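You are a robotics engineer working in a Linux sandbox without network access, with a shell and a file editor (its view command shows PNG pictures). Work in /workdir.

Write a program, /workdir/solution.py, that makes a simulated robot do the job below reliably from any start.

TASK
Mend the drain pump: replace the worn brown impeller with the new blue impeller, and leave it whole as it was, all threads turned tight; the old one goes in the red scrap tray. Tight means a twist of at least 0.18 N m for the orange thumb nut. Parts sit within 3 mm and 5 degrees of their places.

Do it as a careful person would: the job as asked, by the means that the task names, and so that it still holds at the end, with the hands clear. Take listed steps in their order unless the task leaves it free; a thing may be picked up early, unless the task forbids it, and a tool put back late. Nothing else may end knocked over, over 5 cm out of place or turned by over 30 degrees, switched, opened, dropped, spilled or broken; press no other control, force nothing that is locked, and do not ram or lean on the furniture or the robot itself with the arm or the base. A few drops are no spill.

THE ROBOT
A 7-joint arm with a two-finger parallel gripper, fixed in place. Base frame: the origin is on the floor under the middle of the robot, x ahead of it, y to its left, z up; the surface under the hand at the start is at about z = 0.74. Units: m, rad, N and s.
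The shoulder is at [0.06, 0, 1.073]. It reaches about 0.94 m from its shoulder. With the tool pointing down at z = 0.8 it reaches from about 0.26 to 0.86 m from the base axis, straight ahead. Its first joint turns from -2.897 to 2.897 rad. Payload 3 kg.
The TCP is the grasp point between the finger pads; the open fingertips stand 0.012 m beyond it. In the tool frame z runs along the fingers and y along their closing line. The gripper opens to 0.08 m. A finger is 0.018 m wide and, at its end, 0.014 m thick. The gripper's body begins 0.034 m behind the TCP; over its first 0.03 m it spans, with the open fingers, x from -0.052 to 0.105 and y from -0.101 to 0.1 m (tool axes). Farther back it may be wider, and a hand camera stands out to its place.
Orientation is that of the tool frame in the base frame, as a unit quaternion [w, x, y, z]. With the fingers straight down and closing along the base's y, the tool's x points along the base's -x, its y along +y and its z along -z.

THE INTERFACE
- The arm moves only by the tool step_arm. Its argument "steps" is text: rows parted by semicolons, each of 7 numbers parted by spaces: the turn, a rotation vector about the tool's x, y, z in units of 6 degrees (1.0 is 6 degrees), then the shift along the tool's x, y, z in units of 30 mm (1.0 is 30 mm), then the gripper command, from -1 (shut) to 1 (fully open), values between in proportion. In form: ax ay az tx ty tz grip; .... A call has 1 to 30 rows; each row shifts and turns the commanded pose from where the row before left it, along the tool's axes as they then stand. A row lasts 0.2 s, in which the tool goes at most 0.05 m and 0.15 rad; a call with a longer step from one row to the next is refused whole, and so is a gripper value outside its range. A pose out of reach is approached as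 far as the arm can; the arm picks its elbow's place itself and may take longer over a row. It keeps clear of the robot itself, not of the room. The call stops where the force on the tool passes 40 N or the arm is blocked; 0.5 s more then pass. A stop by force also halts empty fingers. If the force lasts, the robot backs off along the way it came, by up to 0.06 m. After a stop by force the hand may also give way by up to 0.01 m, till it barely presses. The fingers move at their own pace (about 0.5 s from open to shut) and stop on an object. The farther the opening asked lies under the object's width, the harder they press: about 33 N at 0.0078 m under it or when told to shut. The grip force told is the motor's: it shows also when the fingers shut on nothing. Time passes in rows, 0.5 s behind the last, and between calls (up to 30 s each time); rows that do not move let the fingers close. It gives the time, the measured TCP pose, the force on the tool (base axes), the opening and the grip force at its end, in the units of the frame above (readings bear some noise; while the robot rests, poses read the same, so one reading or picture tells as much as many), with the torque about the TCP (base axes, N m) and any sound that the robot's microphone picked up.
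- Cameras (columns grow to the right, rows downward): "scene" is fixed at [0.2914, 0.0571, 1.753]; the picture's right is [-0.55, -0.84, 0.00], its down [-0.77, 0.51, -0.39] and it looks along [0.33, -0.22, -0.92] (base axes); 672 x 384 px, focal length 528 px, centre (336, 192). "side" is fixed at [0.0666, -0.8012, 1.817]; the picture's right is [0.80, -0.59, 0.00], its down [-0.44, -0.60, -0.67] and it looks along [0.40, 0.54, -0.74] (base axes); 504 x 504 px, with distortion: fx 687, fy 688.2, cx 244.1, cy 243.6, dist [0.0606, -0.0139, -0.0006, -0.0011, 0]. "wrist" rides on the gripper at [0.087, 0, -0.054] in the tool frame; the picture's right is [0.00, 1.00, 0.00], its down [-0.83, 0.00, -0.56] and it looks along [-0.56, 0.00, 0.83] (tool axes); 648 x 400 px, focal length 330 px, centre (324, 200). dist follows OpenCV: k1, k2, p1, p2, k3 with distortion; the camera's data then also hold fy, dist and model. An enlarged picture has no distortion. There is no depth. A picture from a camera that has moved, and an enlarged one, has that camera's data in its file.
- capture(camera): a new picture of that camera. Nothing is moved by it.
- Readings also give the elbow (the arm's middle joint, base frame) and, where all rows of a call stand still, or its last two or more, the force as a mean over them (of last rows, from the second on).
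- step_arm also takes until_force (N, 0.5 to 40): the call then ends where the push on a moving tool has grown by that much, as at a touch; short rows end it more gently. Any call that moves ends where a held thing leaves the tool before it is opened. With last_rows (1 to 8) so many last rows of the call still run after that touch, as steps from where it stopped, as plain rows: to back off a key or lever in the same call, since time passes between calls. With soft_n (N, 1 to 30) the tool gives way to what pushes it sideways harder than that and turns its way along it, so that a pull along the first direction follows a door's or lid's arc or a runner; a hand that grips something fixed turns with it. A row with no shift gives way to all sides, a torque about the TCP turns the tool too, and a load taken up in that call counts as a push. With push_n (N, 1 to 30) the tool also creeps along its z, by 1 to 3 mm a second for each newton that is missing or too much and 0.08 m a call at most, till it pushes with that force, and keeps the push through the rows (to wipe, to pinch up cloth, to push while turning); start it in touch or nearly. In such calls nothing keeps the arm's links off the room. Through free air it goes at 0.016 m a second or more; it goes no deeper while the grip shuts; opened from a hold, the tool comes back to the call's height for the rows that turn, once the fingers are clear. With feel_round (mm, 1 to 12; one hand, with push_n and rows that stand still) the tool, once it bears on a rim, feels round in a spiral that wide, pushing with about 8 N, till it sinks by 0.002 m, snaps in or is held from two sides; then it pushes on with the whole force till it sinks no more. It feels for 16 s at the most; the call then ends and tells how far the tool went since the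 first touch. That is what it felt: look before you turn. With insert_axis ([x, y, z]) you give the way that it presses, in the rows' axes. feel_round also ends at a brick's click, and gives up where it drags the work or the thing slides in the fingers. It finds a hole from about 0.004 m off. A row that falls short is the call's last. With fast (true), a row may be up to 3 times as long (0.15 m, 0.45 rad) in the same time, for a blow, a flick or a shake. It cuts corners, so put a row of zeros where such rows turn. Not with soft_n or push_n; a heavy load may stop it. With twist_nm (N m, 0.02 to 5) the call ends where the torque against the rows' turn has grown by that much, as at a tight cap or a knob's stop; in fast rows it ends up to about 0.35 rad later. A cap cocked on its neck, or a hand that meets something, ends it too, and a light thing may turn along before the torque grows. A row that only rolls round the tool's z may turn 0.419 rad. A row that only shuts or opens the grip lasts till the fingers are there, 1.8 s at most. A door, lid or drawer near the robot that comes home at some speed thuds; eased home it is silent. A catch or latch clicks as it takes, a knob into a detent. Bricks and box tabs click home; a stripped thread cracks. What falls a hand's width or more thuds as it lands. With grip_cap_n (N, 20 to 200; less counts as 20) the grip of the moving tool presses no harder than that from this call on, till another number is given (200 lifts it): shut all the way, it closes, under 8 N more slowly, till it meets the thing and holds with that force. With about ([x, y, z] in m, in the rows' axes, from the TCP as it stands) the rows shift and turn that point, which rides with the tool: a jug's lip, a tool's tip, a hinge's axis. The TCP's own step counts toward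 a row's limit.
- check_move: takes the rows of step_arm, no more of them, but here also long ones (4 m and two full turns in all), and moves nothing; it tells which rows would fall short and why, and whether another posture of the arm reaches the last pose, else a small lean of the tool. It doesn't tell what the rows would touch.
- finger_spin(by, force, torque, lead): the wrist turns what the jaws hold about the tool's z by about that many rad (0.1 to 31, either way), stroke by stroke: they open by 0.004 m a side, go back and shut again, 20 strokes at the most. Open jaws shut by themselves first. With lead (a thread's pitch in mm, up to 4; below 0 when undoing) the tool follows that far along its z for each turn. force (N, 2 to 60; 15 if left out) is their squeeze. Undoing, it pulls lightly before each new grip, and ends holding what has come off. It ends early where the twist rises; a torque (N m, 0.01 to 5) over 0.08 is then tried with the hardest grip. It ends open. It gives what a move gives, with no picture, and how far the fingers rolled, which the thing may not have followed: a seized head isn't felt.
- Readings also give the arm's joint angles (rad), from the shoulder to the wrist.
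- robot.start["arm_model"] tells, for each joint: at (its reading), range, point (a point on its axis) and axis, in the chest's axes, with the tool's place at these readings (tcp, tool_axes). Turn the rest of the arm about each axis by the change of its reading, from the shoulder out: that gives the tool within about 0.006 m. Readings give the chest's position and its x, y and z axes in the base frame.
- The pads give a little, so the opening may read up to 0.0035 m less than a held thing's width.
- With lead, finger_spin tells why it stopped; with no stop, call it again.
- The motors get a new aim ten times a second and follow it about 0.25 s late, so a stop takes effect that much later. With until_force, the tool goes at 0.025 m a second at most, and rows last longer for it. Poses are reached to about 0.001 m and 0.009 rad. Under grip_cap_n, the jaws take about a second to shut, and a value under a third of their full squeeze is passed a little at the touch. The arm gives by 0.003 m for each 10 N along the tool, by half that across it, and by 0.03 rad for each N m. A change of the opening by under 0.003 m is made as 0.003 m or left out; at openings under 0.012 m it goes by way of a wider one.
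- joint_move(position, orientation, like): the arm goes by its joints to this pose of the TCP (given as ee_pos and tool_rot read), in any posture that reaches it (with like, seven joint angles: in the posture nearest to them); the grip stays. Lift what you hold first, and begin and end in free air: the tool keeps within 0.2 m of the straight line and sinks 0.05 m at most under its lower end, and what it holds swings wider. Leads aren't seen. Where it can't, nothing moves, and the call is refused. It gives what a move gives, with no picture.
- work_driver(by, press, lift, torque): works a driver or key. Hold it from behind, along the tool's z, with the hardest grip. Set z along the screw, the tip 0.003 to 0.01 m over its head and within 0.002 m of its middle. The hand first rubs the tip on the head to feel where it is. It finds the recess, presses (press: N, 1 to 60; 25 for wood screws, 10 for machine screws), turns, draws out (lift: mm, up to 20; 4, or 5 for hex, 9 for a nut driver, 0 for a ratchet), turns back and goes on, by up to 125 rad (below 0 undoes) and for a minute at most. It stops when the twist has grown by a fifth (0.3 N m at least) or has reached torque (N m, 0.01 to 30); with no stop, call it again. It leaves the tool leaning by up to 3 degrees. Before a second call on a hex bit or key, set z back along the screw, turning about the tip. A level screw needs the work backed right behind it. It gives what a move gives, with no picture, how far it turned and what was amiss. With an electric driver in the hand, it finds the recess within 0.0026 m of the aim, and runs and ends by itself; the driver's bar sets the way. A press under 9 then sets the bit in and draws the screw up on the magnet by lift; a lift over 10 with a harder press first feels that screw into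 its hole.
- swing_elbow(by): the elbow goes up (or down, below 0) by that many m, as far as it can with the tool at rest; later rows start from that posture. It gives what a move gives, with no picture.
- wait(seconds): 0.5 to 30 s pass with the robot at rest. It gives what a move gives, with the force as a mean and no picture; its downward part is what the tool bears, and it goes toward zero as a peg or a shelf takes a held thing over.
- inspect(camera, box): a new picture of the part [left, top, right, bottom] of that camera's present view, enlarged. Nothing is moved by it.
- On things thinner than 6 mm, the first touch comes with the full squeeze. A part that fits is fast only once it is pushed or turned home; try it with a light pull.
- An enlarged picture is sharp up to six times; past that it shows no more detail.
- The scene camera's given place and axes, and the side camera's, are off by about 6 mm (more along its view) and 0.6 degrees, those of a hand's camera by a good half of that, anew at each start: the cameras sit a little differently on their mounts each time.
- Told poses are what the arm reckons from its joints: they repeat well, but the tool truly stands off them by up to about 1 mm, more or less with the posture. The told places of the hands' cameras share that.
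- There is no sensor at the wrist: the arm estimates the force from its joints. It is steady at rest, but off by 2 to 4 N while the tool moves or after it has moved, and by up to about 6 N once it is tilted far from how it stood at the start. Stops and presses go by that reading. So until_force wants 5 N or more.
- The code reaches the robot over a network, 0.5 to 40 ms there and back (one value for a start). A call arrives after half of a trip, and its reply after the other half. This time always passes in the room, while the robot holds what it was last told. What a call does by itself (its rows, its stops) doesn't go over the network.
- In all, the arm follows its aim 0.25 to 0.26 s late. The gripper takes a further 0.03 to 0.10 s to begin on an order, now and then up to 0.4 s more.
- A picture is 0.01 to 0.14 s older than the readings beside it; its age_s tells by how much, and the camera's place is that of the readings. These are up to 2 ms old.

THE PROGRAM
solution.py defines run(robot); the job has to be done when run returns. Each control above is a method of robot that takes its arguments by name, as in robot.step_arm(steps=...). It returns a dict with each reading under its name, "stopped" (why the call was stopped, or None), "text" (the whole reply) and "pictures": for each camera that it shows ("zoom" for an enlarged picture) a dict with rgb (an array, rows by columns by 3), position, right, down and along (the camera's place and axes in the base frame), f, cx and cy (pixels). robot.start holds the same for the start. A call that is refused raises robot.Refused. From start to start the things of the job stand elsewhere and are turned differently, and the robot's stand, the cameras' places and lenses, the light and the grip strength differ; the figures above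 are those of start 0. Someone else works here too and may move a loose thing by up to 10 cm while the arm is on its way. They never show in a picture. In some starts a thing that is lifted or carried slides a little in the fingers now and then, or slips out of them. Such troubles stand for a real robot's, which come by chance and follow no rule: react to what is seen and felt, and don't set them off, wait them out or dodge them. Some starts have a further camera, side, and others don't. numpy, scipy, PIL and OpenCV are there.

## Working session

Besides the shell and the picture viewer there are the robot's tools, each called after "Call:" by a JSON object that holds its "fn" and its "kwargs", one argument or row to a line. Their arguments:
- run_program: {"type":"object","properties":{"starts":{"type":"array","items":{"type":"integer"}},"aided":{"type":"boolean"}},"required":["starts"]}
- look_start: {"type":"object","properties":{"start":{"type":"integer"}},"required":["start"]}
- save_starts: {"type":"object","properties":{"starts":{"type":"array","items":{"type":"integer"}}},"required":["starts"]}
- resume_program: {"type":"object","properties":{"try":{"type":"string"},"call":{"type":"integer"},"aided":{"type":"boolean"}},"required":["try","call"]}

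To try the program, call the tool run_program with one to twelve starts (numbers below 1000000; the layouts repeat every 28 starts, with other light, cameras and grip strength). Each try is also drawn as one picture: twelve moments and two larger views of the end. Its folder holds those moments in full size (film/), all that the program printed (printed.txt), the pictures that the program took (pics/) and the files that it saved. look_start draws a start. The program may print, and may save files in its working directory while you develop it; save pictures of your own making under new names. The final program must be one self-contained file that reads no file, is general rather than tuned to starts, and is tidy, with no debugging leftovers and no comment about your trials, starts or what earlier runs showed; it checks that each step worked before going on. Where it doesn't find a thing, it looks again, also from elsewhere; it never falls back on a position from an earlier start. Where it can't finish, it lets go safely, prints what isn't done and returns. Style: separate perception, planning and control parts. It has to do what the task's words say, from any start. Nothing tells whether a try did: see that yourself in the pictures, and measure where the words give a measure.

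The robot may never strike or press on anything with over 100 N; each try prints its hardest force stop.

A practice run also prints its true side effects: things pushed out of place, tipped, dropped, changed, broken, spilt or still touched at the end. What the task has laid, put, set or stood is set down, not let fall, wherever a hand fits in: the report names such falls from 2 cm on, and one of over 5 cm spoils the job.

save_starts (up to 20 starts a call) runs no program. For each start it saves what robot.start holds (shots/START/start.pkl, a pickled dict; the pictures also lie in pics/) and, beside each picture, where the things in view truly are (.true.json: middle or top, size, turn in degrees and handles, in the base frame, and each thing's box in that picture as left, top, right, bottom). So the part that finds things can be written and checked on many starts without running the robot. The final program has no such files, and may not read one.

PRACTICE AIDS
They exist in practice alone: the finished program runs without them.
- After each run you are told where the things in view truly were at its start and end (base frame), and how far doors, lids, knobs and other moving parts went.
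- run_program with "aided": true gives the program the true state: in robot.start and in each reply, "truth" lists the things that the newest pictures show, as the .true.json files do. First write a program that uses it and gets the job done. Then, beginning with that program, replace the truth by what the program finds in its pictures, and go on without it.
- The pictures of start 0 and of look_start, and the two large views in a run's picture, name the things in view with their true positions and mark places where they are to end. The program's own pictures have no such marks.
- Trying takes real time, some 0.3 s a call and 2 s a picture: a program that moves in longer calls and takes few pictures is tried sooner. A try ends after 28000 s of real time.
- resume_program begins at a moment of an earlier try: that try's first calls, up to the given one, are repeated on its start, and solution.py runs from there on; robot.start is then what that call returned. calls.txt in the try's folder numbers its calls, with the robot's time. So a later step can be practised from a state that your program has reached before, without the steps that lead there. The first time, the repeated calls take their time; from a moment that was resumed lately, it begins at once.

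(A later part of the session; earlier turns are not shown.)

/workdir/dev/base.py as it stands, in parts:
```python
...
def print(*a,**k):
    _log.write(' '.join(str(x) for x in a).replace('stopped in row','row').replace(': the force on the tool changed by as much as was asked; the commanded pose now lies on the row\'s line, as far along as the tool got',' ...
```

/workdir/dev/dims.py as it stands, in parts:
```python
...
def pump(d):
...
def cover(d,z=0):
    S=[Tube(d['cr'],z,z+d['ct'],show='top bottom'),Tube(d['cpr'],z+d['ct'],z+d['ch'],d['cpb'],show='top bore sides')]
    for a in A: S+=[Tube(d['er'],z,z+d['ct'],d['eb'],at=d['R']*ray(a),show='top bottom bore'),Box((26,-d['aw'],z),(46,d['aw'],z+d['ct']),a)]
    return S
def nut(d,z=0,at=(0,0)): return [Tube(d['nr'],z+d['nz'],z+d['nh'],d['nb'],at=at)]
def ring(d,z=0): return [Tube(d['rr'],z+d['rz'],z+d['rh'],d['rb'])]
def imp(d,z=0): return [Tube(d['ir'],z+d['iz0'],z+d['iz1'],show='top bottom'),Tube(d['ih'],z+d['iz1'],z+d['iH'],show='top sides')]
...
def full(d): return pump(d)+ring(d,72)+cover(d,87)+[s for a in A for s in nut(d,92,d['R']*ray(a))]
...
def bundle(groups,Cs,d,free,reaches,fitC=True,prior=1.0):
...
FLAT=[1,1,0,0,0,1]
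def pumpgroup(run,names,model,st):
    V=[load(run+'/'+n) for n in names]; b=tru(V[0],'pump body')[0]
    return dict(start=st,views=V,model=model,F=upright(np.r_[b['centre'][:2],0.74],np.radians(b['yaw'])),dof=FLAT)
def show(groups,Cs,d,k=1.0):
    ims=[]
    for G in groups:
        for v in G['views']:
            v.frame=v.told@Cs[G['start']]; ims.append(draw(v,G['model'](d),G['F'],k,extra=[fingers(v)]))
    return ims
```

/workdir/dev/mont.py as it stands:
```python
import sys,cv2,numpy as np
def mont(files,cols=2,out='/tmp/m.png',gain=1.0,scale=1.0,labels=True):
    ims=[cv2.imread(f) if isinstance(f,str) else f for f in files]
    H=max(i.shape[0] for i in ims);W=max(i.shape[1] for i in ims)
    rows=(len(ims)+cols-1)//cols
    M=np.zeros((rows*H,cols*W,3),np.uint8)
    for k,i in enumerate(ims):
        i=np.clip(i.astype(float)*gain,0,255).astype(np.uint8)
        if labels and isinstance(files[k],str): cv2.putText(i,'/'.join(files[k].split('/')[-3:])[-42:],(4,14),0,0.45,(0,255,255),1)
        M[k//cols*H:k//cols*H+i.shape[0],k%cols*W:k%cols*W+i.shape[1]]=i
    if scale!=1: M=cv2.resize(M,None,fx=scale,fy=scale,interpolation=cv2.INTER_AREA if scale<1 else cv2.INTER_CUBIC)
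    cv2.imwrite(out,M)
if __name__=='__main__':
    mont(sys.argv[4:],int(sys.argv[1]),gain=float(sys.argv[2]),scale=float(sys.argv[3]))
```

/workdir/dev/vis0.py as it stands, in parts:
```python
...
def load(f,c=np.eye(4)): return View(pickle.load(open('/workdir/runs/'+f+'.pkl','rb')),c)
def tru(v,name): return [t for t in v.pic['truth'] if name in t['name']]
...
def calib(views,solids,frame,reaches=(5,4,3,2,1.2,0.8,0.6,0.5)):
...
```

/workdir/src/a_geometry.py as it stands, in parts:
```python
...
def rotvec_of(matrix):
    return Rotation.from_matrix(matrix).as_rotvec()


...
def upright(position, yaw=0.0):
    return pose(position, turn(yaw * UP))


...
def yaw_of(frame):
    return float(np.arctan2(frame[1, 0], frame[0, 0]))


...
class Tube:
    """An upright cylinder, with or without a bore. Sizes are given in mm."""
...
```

View /tmp/m.png

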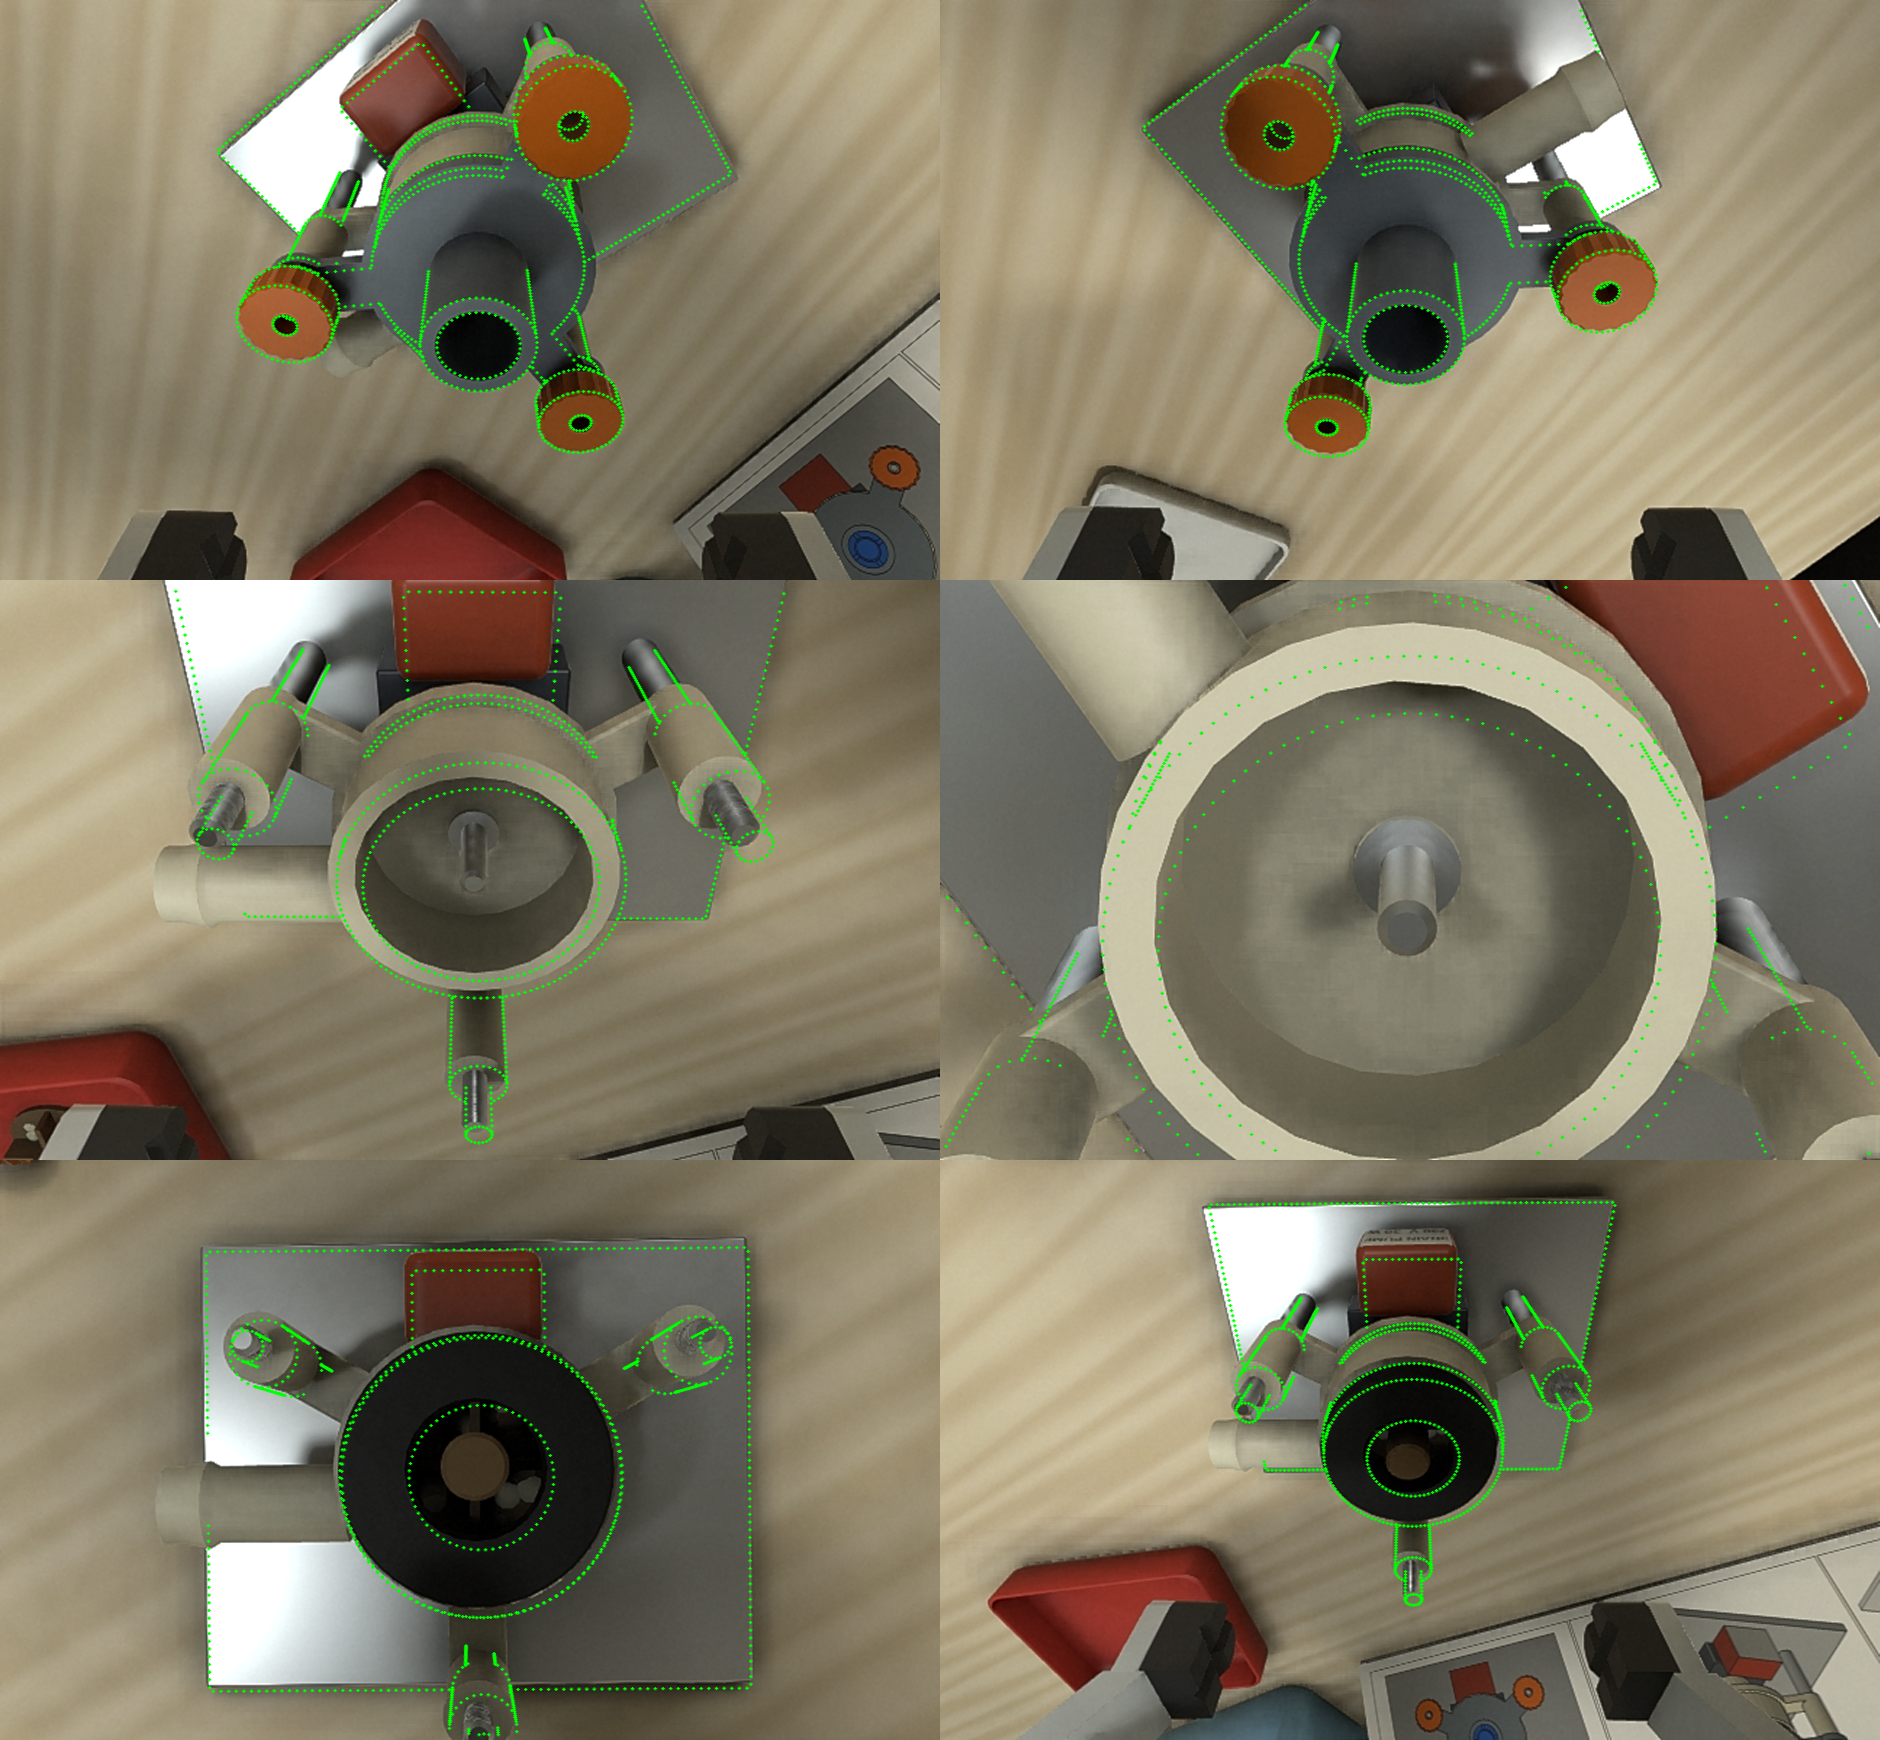

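```bash
cd /workdir; cat > dev/t3.py <<'E'
exec(open('/workdir/dev/dims.py').read())
C0,F0=pickle.load(open('/tmp/cal0.pkl','rb')); Cs={0:C0}; d=dict(D); d.update(cr=32,my0=-56,mx=17,mz1=42,plate=5,fr=32.5,lr=4.5,pz0=50)
pr=lambda d:pump(d)+ring(d,72)
G=[pumpgroup('006_start0',['cal0z','cal1z','cal2z'],full,0),pumpgroup('007_start0',['empty0z','empty1z','empty2z','empty1','empty2'],pump,0),pumpgroup('006_start0',['ring1z','ring0z','ring2z','ring2'],pr,0)]
G[0]['F']=F0
simple=lambda d:[s for a in A for s in nut(d,92,d['R']*ray(a))]+[Tube(14,92,125,10,show='top bore')]
for st in [14]+list(range(1,9)):
    run='006_start14' if st==14 else '011_start%d'%st
    g=pumpgroup(run,['cal0z','cal1z','cal2z'],full,st); Cs[st],g['F'],_,_=calib(g['views'],simple(d),g['F']); G.append(g)
    if st==14: G.append(pumpgroup(run,['ring1z','ring0z','ring2z'],pr,st))
bundle(G,Cs,d,[],[3,2,1.5],fitC=False)
free='plate mx my0 mz1 hr hz0 hz1 hb fr fz0 pr pz0 sr lr cr cpr cpb er aw nr nz nb rr rb'.split()
bundle(G,Cs,d,free,[2,2,1.5,1.2,1,0.8,0.6,0.6])
pickle.dump((d,Cs),open('/workdir/dev/dims.pkl','wb'))
for g in G:
    b=tru(g['views'][0],'pump body')[0]; print(g['start'],(g['F'][:2,3]-b['centre'][:2])*1000,round(np.degrees(yaw_of(g['F']))-b['yaw'],2),Cs[g['start']][:3,3]*1000,np.degrees(rotvec_of(Cs[g['start']][:3,:3])))
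I=show(G[:3],Cs,d,1.45); mont([I[i] for i in(0,2,3,5,8,9)],2)
E
time python3 dev/t3.py
```

```text
median 0.3643539762573093 {}
median 0.1485017862559057 {'plate': np.float64(8.13), 'mx': np.float64(17.37), 'my0': np.float64(-55.35), 'mz1': np.float64(39.15), 'hr': np.float64(30.9), 'hz0': np.float64(56.65), 'hz1': np.float64(78.39), 'hb': np.float64(25.21), 'fr': np.float64(33.94), 'fz0': np.float64(50.17), 'pr': np.float64(7.48), 'pz0': np.float64(50.27), 'sr': np.float64(2.67), 'lr': np.float64(4.86), 'cr': np.float64(32.99), 'cpr': np.float64(14.04), 'cpb': np.float64(10.28), 'er': np.float64(8.16), 'aw': np.float64(7.86), 'nr': np.float64(12.63), 'nz': np.float64(6.17), 'nb': np.float64(3.17), 'rr': np.float64(28.79), 'rb': np.float64(14.87)}
0 [ 2.09 -0.49] 0.73 [ 0.29 -2.64 -3.35] [ 0.04 -0.16 -0.41]
0 [ 0.88 -0.29] 0.3 [ 0.29 -2.64 -3.35] [ 0.04 -0.16 -0.41]
0 [ 1.23 -0.04] 0.46 [ 0.29 -2.64 -3.35] [ 0.04 -0.16 -0.41]
14 [ 1.89 -0.18] -0.65 [ 1.03 -1.21 -5.2 ] [ 0.29 -0.    0.07]
14 [ 1.32 -0.96] -0.67 [ 1.03 -1.21 -5.2 ] [ 0.29 -0.    0.07]
1 [-0.25  0.25] -2.97 [ 1.74 -0.92 -1.18] [ 0.13 -1.42  1.63]
2 [ 0.43 -0.37] 0.37 [ 1.48 -1.21  7.31] [-0.13 -0.37 -0.25]
3 [-0.89  0.74] 0.34 [ 0.79 -1.02 -0.32] [-0.04  0.37 -0.14]
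4 [-1.3   1.33] 2.17 [-6.2  -0.62  1.54] [ 0.08  1.14 -1.46]
5 [0.31 0.21] 1.67 [ 0.48 -0.84 -0.62] [-0.44  0.74 -1.13]
6 [-0.08 -1.57] -0.78 [0.63 2.07 5.12] [0.25 0.04 0.23]
7 [ 0.67 -0.39] -0.46 [-2.28  3.51 -3.29] [-0.27  0.26 -0.05]
8 [ 0.95 -0.32] -1.72 [ 0.93 -1.25  2.79] [-0.48 -1.15  1.69]
real	0m33.726s
user	1m0.280s
sys	0m0.366s
```

View /tmp/m.png

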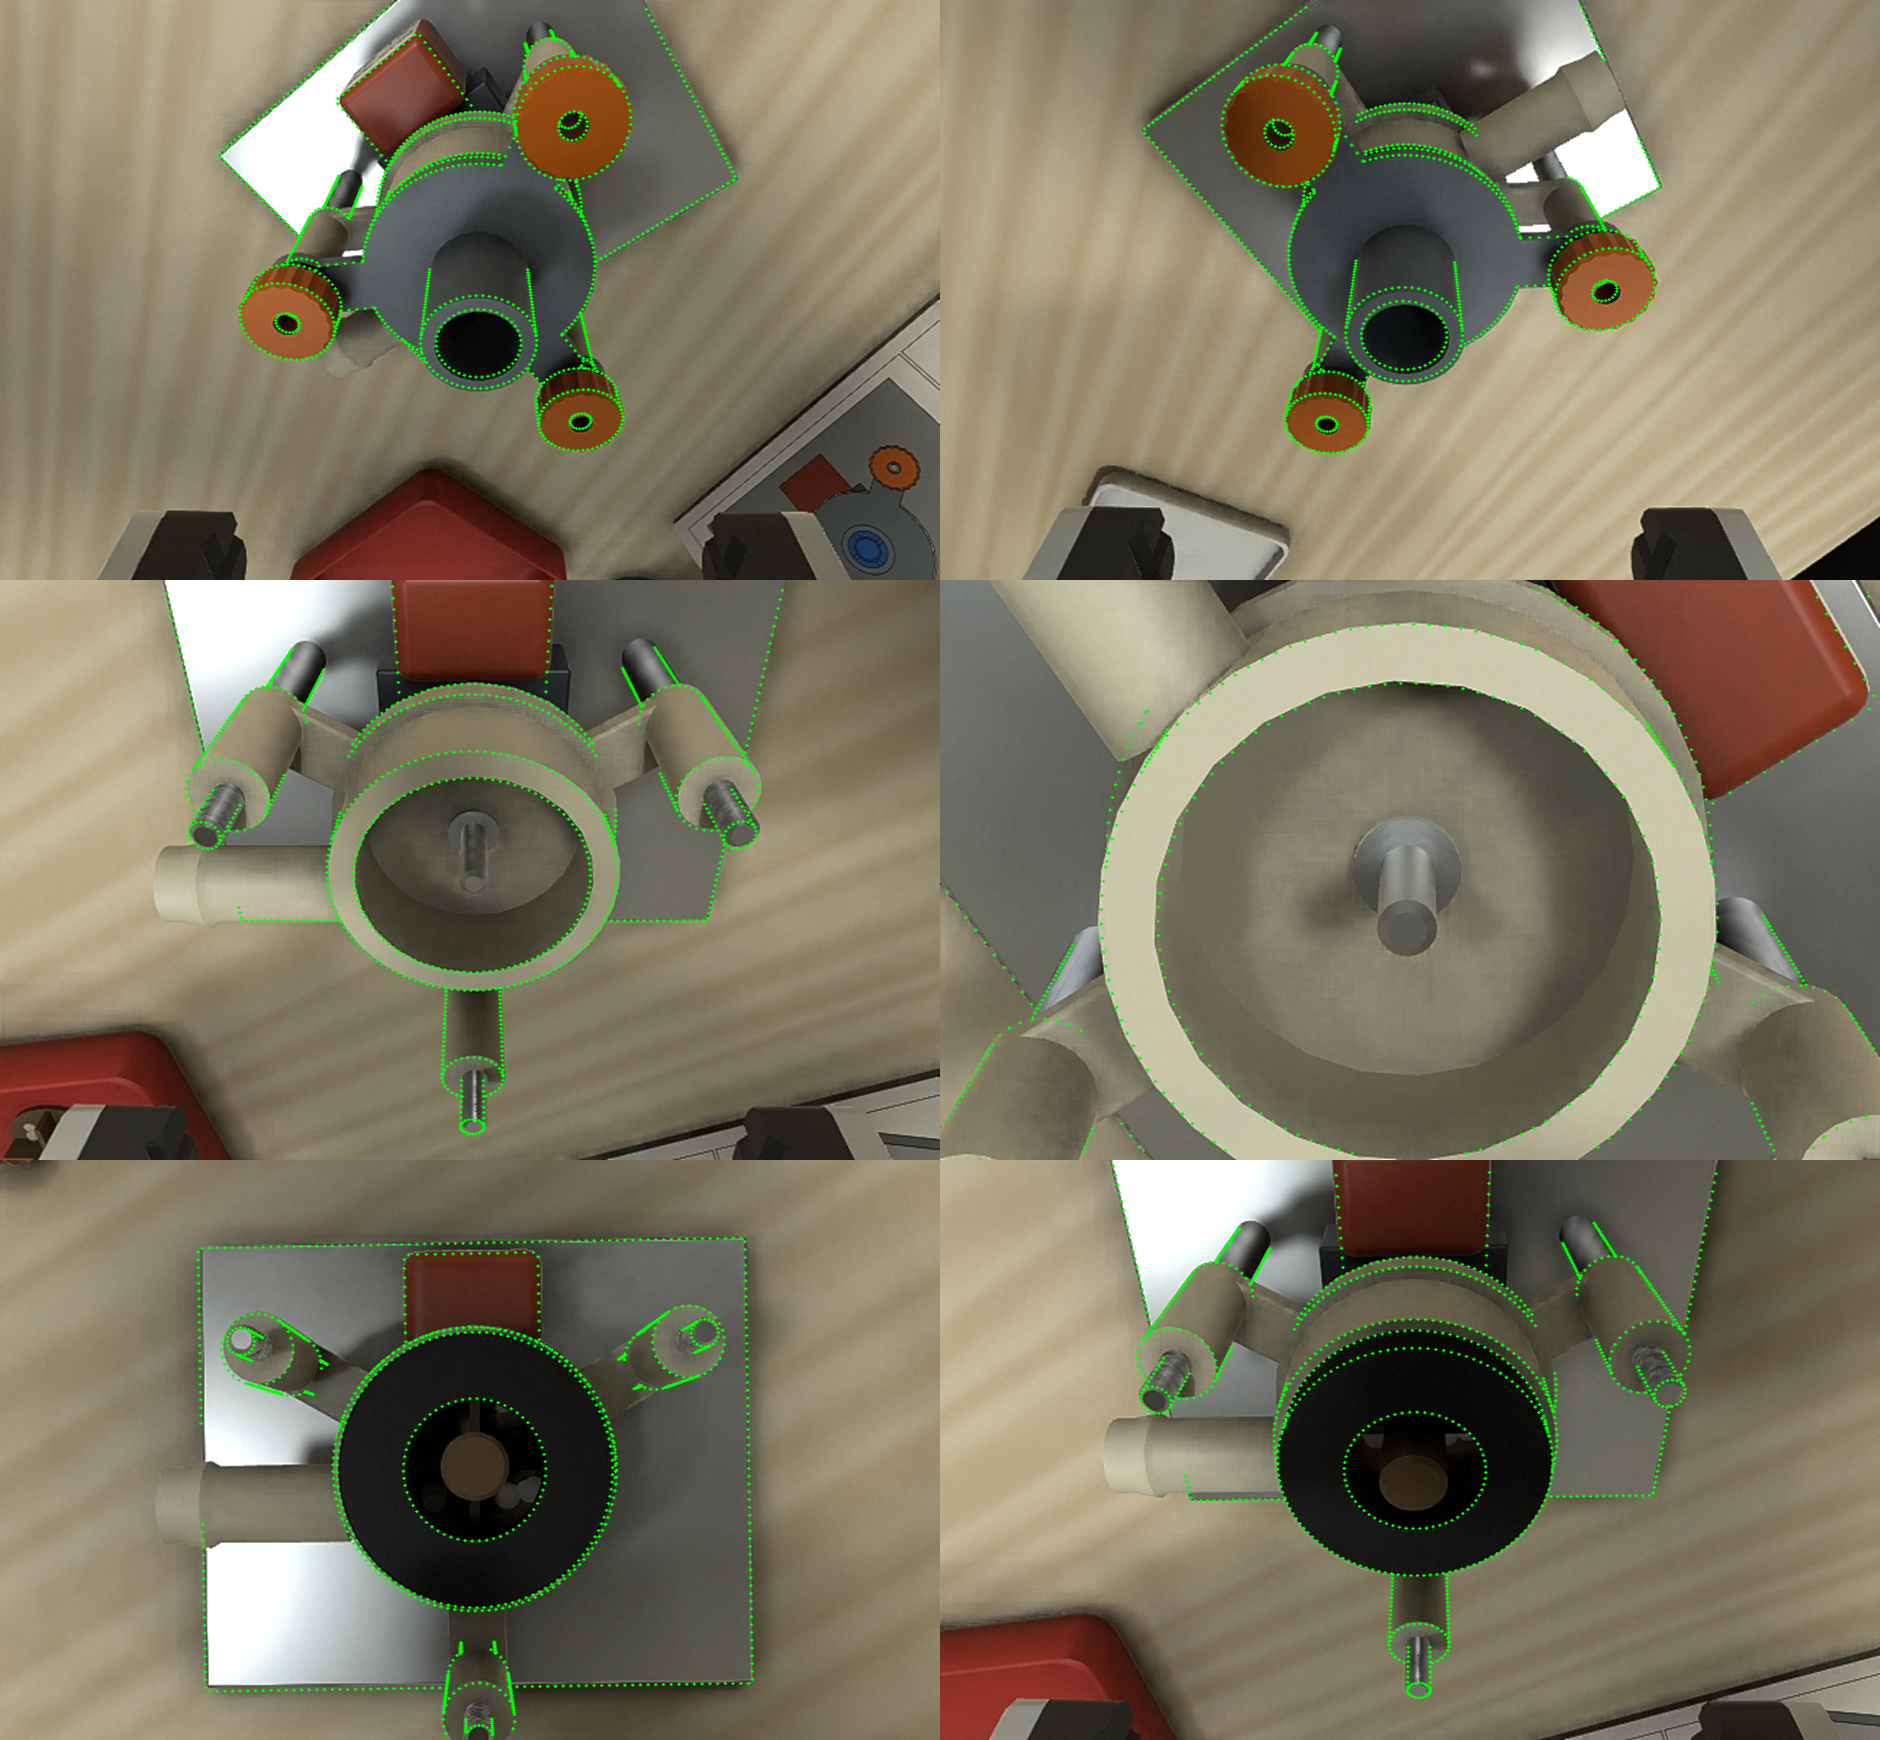

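```bash
cd /workdir; cat > dev/t4.py <<'E'
exec(open('/workdir/dev/dims.py').read())
d,Cs=pickle.load(open('/workdir/dev/dims.pkl','rb')); Cs={0:Cs[0],14:Cs[14]}; d.update(er=9,aw=7,eb=3.7,iv=12,ivw=1.3)
def grp(f,name,model,dof,st=0,yaw=None):
    v=load(f); t=sorted([t for t in tru(v,name) if 'foot_top_z' in t],key=lambda t:np.linalg.norm(np.array(t['centre'])-v.pic['ee']))[0]
    c=np.array(t['centre']); y=np.radians(t['yaw'])
    if name=='cover': c=c-0.013*ray(y+np.pi/2)
    return dict(start=st,views=[v],model=model,F=upright(np.r_[c[0]+0.001,c[1],t['foot_top_z'][0]],y),dof=dof,t=t,f=f)
def imp2(d): return imp(d)+[Box((6,-d['ivw'],3),(21.5,d['ivw'],d['iv']),k*np.pi/2) for k in range(4)]
H=[1,1,1,0,0,1];R=[1,1,0,0,0,0];RH=[1,1,1,0,0,0]
G=[grp('006_start0/coverparkz','cover',cover,FLAT),grp('006_start0/coverheld','cover',cover,H),grp('006_start14/coverparkz','cover',cover,FLAT,14),
grp('007_start0/ringparkz','seal',ring,R),grp('007_start0/ringheld','seal',ring,RH),grp('008_start0/ringheld','seal',ring,RH),
grp('007_start0/blue0z','blue imp',imp2,FLAT),grp('007_start0/blueheld','blue imp',imp2,H),grp('007_start0/oldparkz','brown',imp2,FLAT),
grp('006_start0/nutpark0z','nut',nut,R),grp('006_start0/nutheld0','nut',nut,RH),grp('008_start0/nutover1','nut',nut,RH)]
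F0=[g['F'].copy() for g in G]
bundle(G,Cs,d,[],[3,2,1.5,1],fitC=False)
bundle(G,Cs,d,'er eb aw ct rz ir iz1 ih iH iv ivw'.split(),[1.5,1.2,1,0.8,0.6,0.6],fitC=False)
for g,f in zip(G,F0): print(g['f'],(g['F'][:3,3]-f[:3,3])*1000,(g['F'][:3,3]-g['views'][0].pic['ee'])*1000,g['t']['tilt'])
mont(show(G,Cs,d,1),3)
E
time python3 dev/t4.py
```

```text
median 0.17889657348908994 {}
median 0.08932525929961549 {'er': np.float64(10.56), 'eb': np.float64(3.7), 'aw': np.float64(7.97), 'ct': np.float64(5.0), 'rz': np.float64(5.43), 'ir': np.float64(21.92), 'iz1': np.float64(2.46), 'ih': np.float64(7.01), 'iH': np.float64(33.65), 'iv': np.float64(12.33), 'ivw': np.float64(1.23)}
006_start0/coverparkz [ 1.25 -0.95  0.  ] [   3.93   -0.46 -106.  ] 0
006_start0/coverheld [0.51 0.32 0.85] [  2.18  -0.89 -25.45] 0
006_start14/coverparkz [0.28 0.18 0.  ] [   1.2     2.11 -106.6 ] 0
007_start0/ringparkz [ 0.76 -0.78  0.  ] [   1.06   -1.18 -100.2 ] 0
007_start0/ringheld [ 2.5  -1.51 -1.66] [  3.6   -1.91 -23.26] 0
008_start0/ringheld [ 2.91 -2.13 -1.48] [  3.61  -2.03 -24.88] 0
007_start0/blue0z [-0.04 -0.81  0.  ] [  1.16  -1.21 -95.3 ] 0
007_start0/blueheld [ 0.14 -0.32  0.54] [  0.44  -0.42 -36.26] 0
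007_start0/oldparkz [-0.3   0.17  0.  ] [   1.1    -0.23 -115.9 ] 0
006_start0/nutpark0z [ 1.25 -0.45  0.  ] [  2.75  -1.35 -87.7 ] 0
006_start0/nutheld0 [ 0.68 -0.12  1.05] [ -0.32  -0.12 -17.85] 1
008_start0/nutover1 [-1.53  0.39 -1.95] [ -0.43  -0.11 -19.15] 0
real	0m1.681s
user	0m2.349s
sys	0m0.135s
```

View /tmp/m.png

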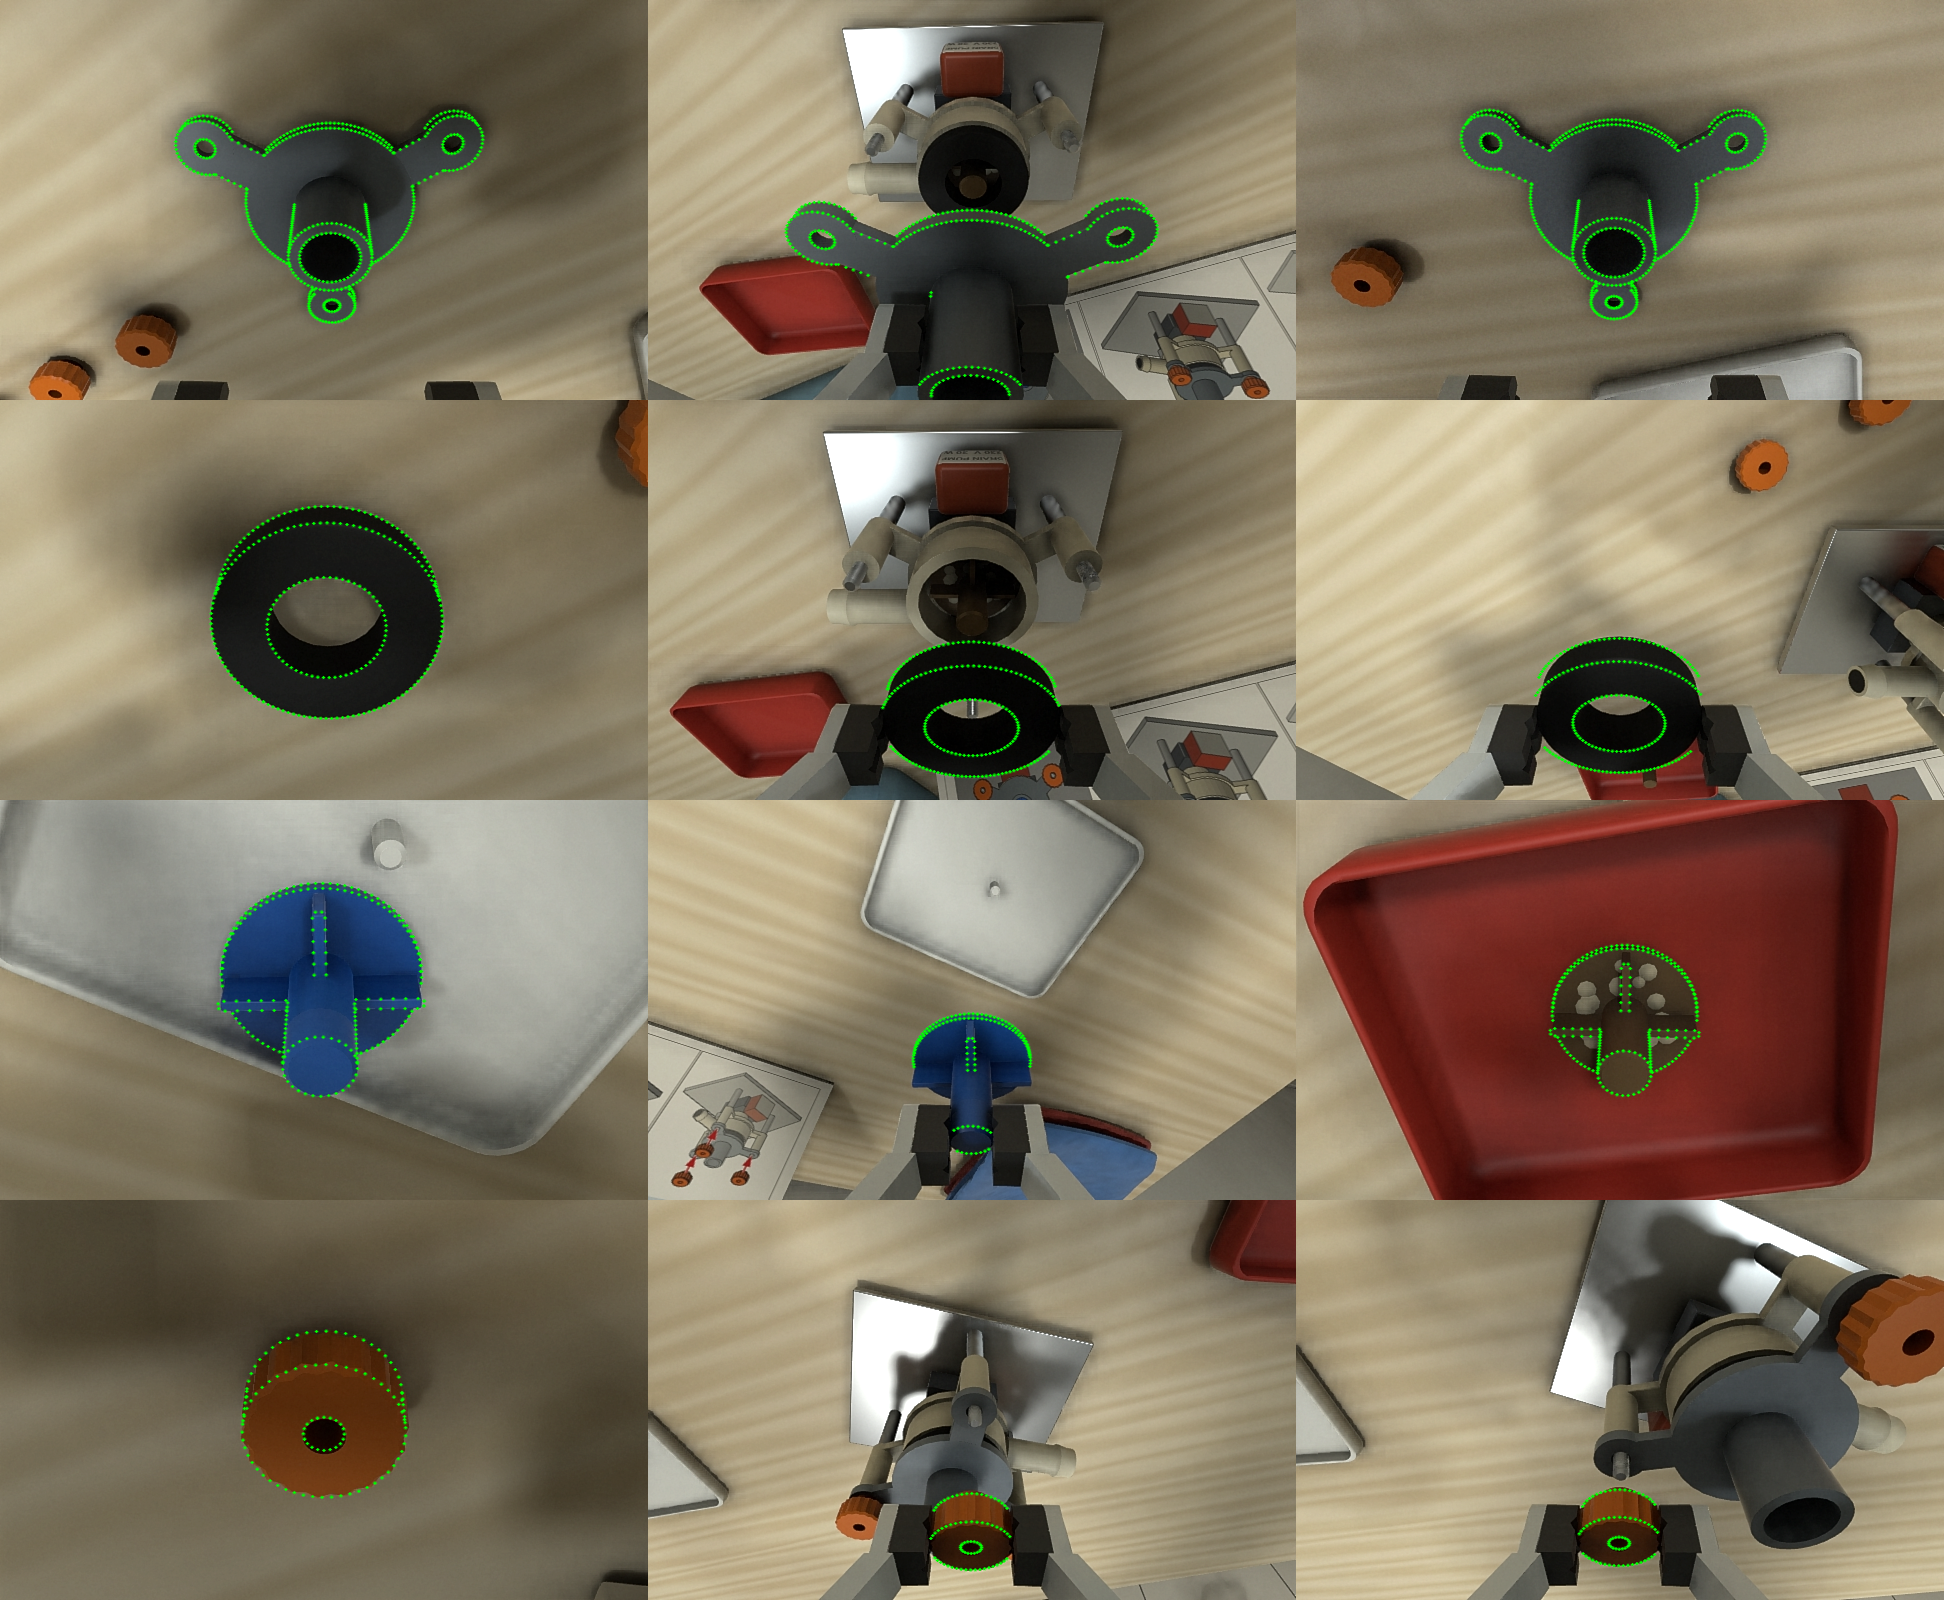

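```bash
cd /workdir
cat > dev/t5.py <<'E'
import json,glob,numpy as np,pickle
for i in range(28):
    T={}
    for f in glob.glob('/workdir/shots/%d/pics/*.true.json'%i):
        for t in json.load(open(f))['things']:
            if 'centre' in t: T[t['name']]=t
    if i==0: print(list(T))
    g=lambda n:np.array(T[n]['centre'][:2]) if n in T else np.full(2,np.nan)
    p,b,s,l=g('pump body'),g('blue impeller'),g('red scrap tray'),g('pump leaflet')
    y=np.radians(T['pump leaflet']['yaw']); n=np.array([-np.sin(y),np.cos(y)]); 
    if n@l<0: n=-n
    R=lambda q:np.hypot(q[0]-0.06,q[1])+0.06
    foot=lambda q:(l-q)@n-0.0965
    print(i,'R pump %.2f blue %.2f scrap %.2f | foot pump %.2f blue %.2f scrap %.2f | dist blue %.2f scrap %.2f | head %.2f'%(R(p),R(b),R(s),foot(p),foot(b),foot(s),np.linalg.norm(p-b),np.linalg.norm(p-s),np.arctan2(p[1],p[0]-.06)))
S=pickle.load(open('/workdir/shots/0/start.pkl','rb')); print(S['arm_model'])
E
python3 dev/t5.py; grep -i -m3 "fall\|short" -r runs/006_start14/log.txt | cut -c1-400; grep -h -o "stop [a-zA-Z].*" runs/*/log.txt | sed 's/[0-9.]\+/N/g' | sort | uniq -c | sort -rn | head
```

```text
['pump body', 'blue impeller', 'seal ring', 'pump cover', 'orange thumb nut']
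    496 stop None
     20 stop row N TOUCH
     10 stop row N: the torque grew by the amount asked; the commanded pose is now the measured one
      1 stop row N: the held thing left the tool; the commanded pose is now the measured oneTraceback (most recent call last):
  File "/workdir/dev/t5.py", line 10, in <module>
    y=np.radians(T['pump leaflet']['yaw']); n=np.array([-np.sin(y),np.cos(y)]);
                 ~^^^^^^^^^^^^^^^^
KeyError: 'pump leaflet'
grep: runs/006_start14/log.txt: No such file or directory
```

```bash
cd /workdir; python3 - <<'E'
import json,pickle
J=json.load(open('/workdir/shots/19/pics/000_scene.true.json')); print({k:(v if k!='things' else [t['name'] for t in v]) for k,v in J.items()})
S=pickle.load(open('/workdir/shots/0/start.pkl','rb')); print(S['arm_model'])
E
cat tools_sum.py | head -20; python3 dev/mont.py 4 1.3 0.72 $(for i in 19 14 23 3 5 25 12 20; do ls shots/$i/pics/*scene.png; done)
```

```text
{'time_s': 0.0, 'things': ['pump body', 'blue impeller', 'seal ring', 'pump cover', 'orange thumb nut', 'orange thumb nut', 'orange thumb nut', 'worn brown impeller', 'scrap']}
{'at': [-0.26023, -0.6997, -0.0651, 2.66704, -0.04677, 1.17059, -0.29287], 'range': [[-2.86234, 2.86234], [-1.72788, 1.72788], [-2.86234, 2.86234], [0.10472, 3.03687], [-2.86234, 2.86234], [-0.57596, 3.12414], [-3.64774, 2.07694]], 'point': [[0.06, 0.0, 0.0], [0.06, 0.0, 0.0], [-0.1367, 0.0524, 0.2417], [-0.0772, 0.031, 0.2948], [0.2913, -0.0839, 0.2223], [0.2913, -0.0839, 0.2223], [0.3759, -0.1095, 0.1155]], 'axis': [[0.0, 0.0, 1.0], [0.2574, 0.9663, 0.0], [-0.6224, 0.1657, 0.765], [0.3049, 0.9515, 0.0419], [0.883, -0.2659, -0.3867], [0.2879, 0.9577, -0.0012], [0.0027, -0.002, -1.0]], 'slides': [False, False, False, False, False, False, False], 'tcp': [0.3762, -0.1097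, 0.0155], 'tool_axes': [[-1.0, -0.0009, -0.0027], [-0.0009, 1.0, -0.002], [0.0027, -0.002, -1.0]]}
import pickle,json,glob,numpy as np
from PIL import Image
for i in range(28):
    s=pickle.load(open(f'shots/{i}/start.pkl','rb'))
    th={}
    t=json.load(open(f'shots/{i}/pics/000_scene.true.json'))['things']
    print(i,s['ee_pos'],list(s['pictures']),[ (p['rgb'].shape[:2],p['f']) for p in s['pictures'].values()], s['chest position'], s['pictures']['scene']['position'])
    for x in t:
        if x['name'] in('seal ring',): continue
        print('    ',x['name'],x.get('centre',x.get('top')),x['size'],x['yaw'],x.get('foot_top_z'),'' if 'box' in x else 'nobox')
```

View /tmp/m.png

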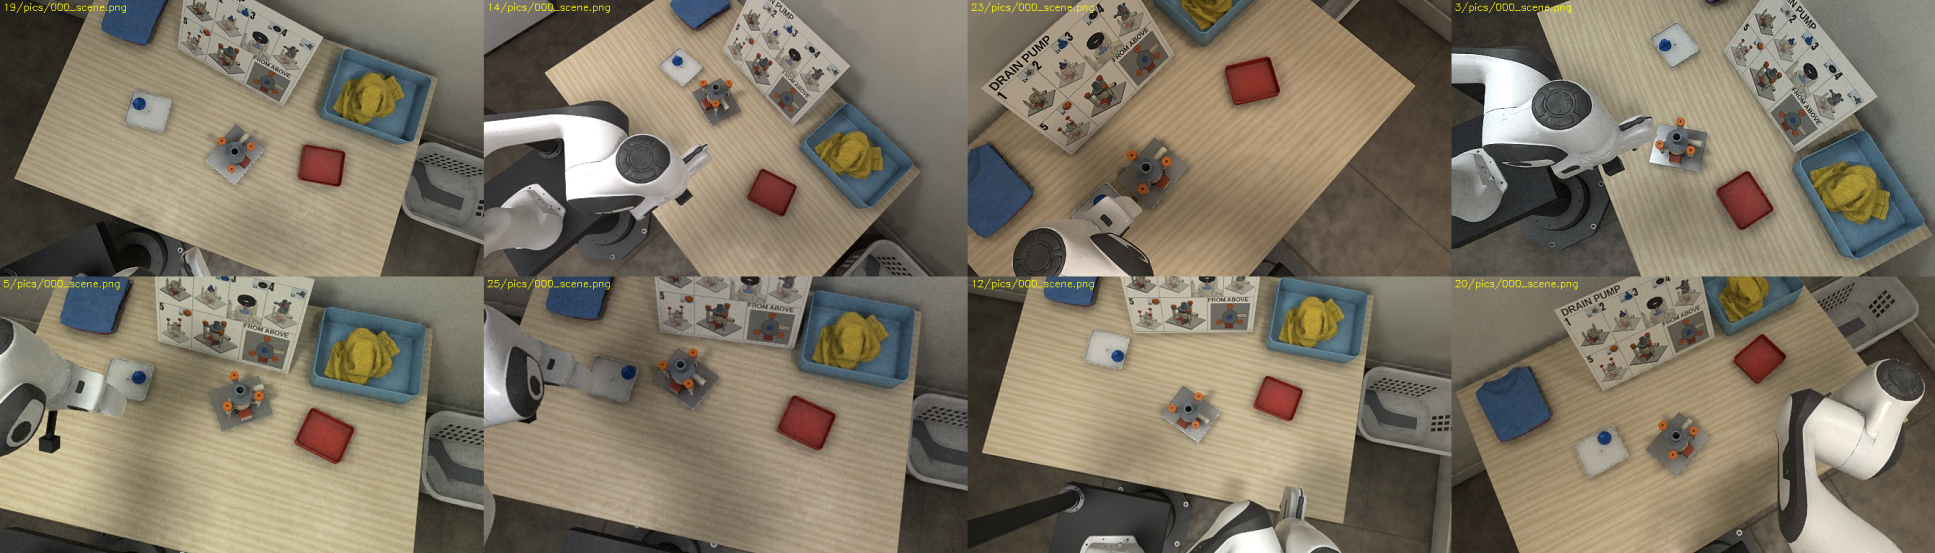

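```bash
cd /workdir; cat > dev/t5.py <<'E'
import json,glob,numpy as np,pickle
for i in range(28):
    T={}
    for f in glob.glob('/workdir/shots/%d/pics/*.true.json'%i):
        for t in json.load(open(f))['things']: T[t['name']]=t
    g=lambda n:np.array(T[n].get('centre',T[n].get('top'))[:2]) if n in T else np.full(2,np.nan)
    p,b,s=g('pump body'),g('blue impeller'),g('scrap')
    R=lambda q:np.hypot(q[0]-0.06,q[1])+0.06
    print(i,'R %.2f %.2f %.2f | d %.2f %.2f | head %.2f'%(R(p),R(b),R(s),np.linalg.norm(p-b),np.linalg.norm(p-s),np.arctan2(p[1],p[0]-.06)),end='   ||  ' if i%2==0 else '\n')
E
python3 dev/t5.py; cat runs/008_start0/printed.txt | tail -30 | cut -c1-600; ls runs/008_start0 | grep -v "pkl\|png"
```

```text
0 R 0.58 0.67 0.74 | d 0.32 0.27 | head -0.20   ||  1 R 0.73 0.71 0.91 | d 0.37 0.25 | head 1.12
2 R 0.62 0.68 0.74 | d 0.22 0.38 | head 0.03   ||  3 R 0.69 0.82 0.86 | d 0.37 0.26 | head 1.38
4 R 0.54 0.62 0.78 | d 0.34 0.32 | head -0.37   ||  5 R 0.74 0.67 0.87 | d 0.32 0.26 | head -0.52
6 R 0.56 0.59 0.82 | d 0.26 0.29 | head -0.46   ||  7 R 0.67 0.72 0.75 | d 0.38 0.20 | head 1.35
8 R 0.78 0.84 0.92 | d 0.33 0.25 | head 1.34   ||  9 R 0.67 0.76 0.94 | d 0.29 0.38 | head 1.37
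10 R 0.63 0.75 0.84 | d 0.30 0.33 | head 1.45   ||  11 R 0.53 0.59 0.71 | d 0.22 0.28 | head -0.28
12 R 0.60 0.76 0.80 | d 0.33 0.30 | head 1.37   ||  13 R 0.69 0.68 0.87 | d 0.30 0.27 | head 1.21
14 R 0.81 0.83 0.85 | d 0.24 0.40 | head 1.52   ||  15 R 0.56 0.58 0.83 | d 0.33 0.28 | head -0.69
16 R 0.57 0.81 0.82 | d 0.28 0.40 | head 1.64   ||  17 R 0.54 0.61 0.70 | d 0.29 0.28 | head -0.21
18 R 0.64 0.66 0.71 | d 0.19 0.33 | head -0.06   ||  19 R 0.71 0.71 0.92 | d 0.37 0.29 | head 0.36
20 R 0.52 0.65 0.80 | d 0.23 0.39 | head -0.23   ||  21 R 0.65 0.58 0.75 | d 0.31 0.24 | head -0.31
22 R 0.69 0.67 0.76 | d 0.21 0.32 | head -0.21   ||  23 R 0.59 0.64 0.74 | d 0.16 0.39 | head -0.11
24 R 0.74 0.73 0.76 | d 0.42 0.21 | head 1.35   ||  25 R 0.66 0.66 0.72 | d 0.18 0.38 | head -0.01
26 R 0.65 0.57 0.77 | d 0.29 0.32 | head -0.26   ||  27 R 0.77 0.77 0.84 | d 0.39 0.19 | head 1.41
calls.txt
film
log.txt
pics
printed.txt
solution.py
```

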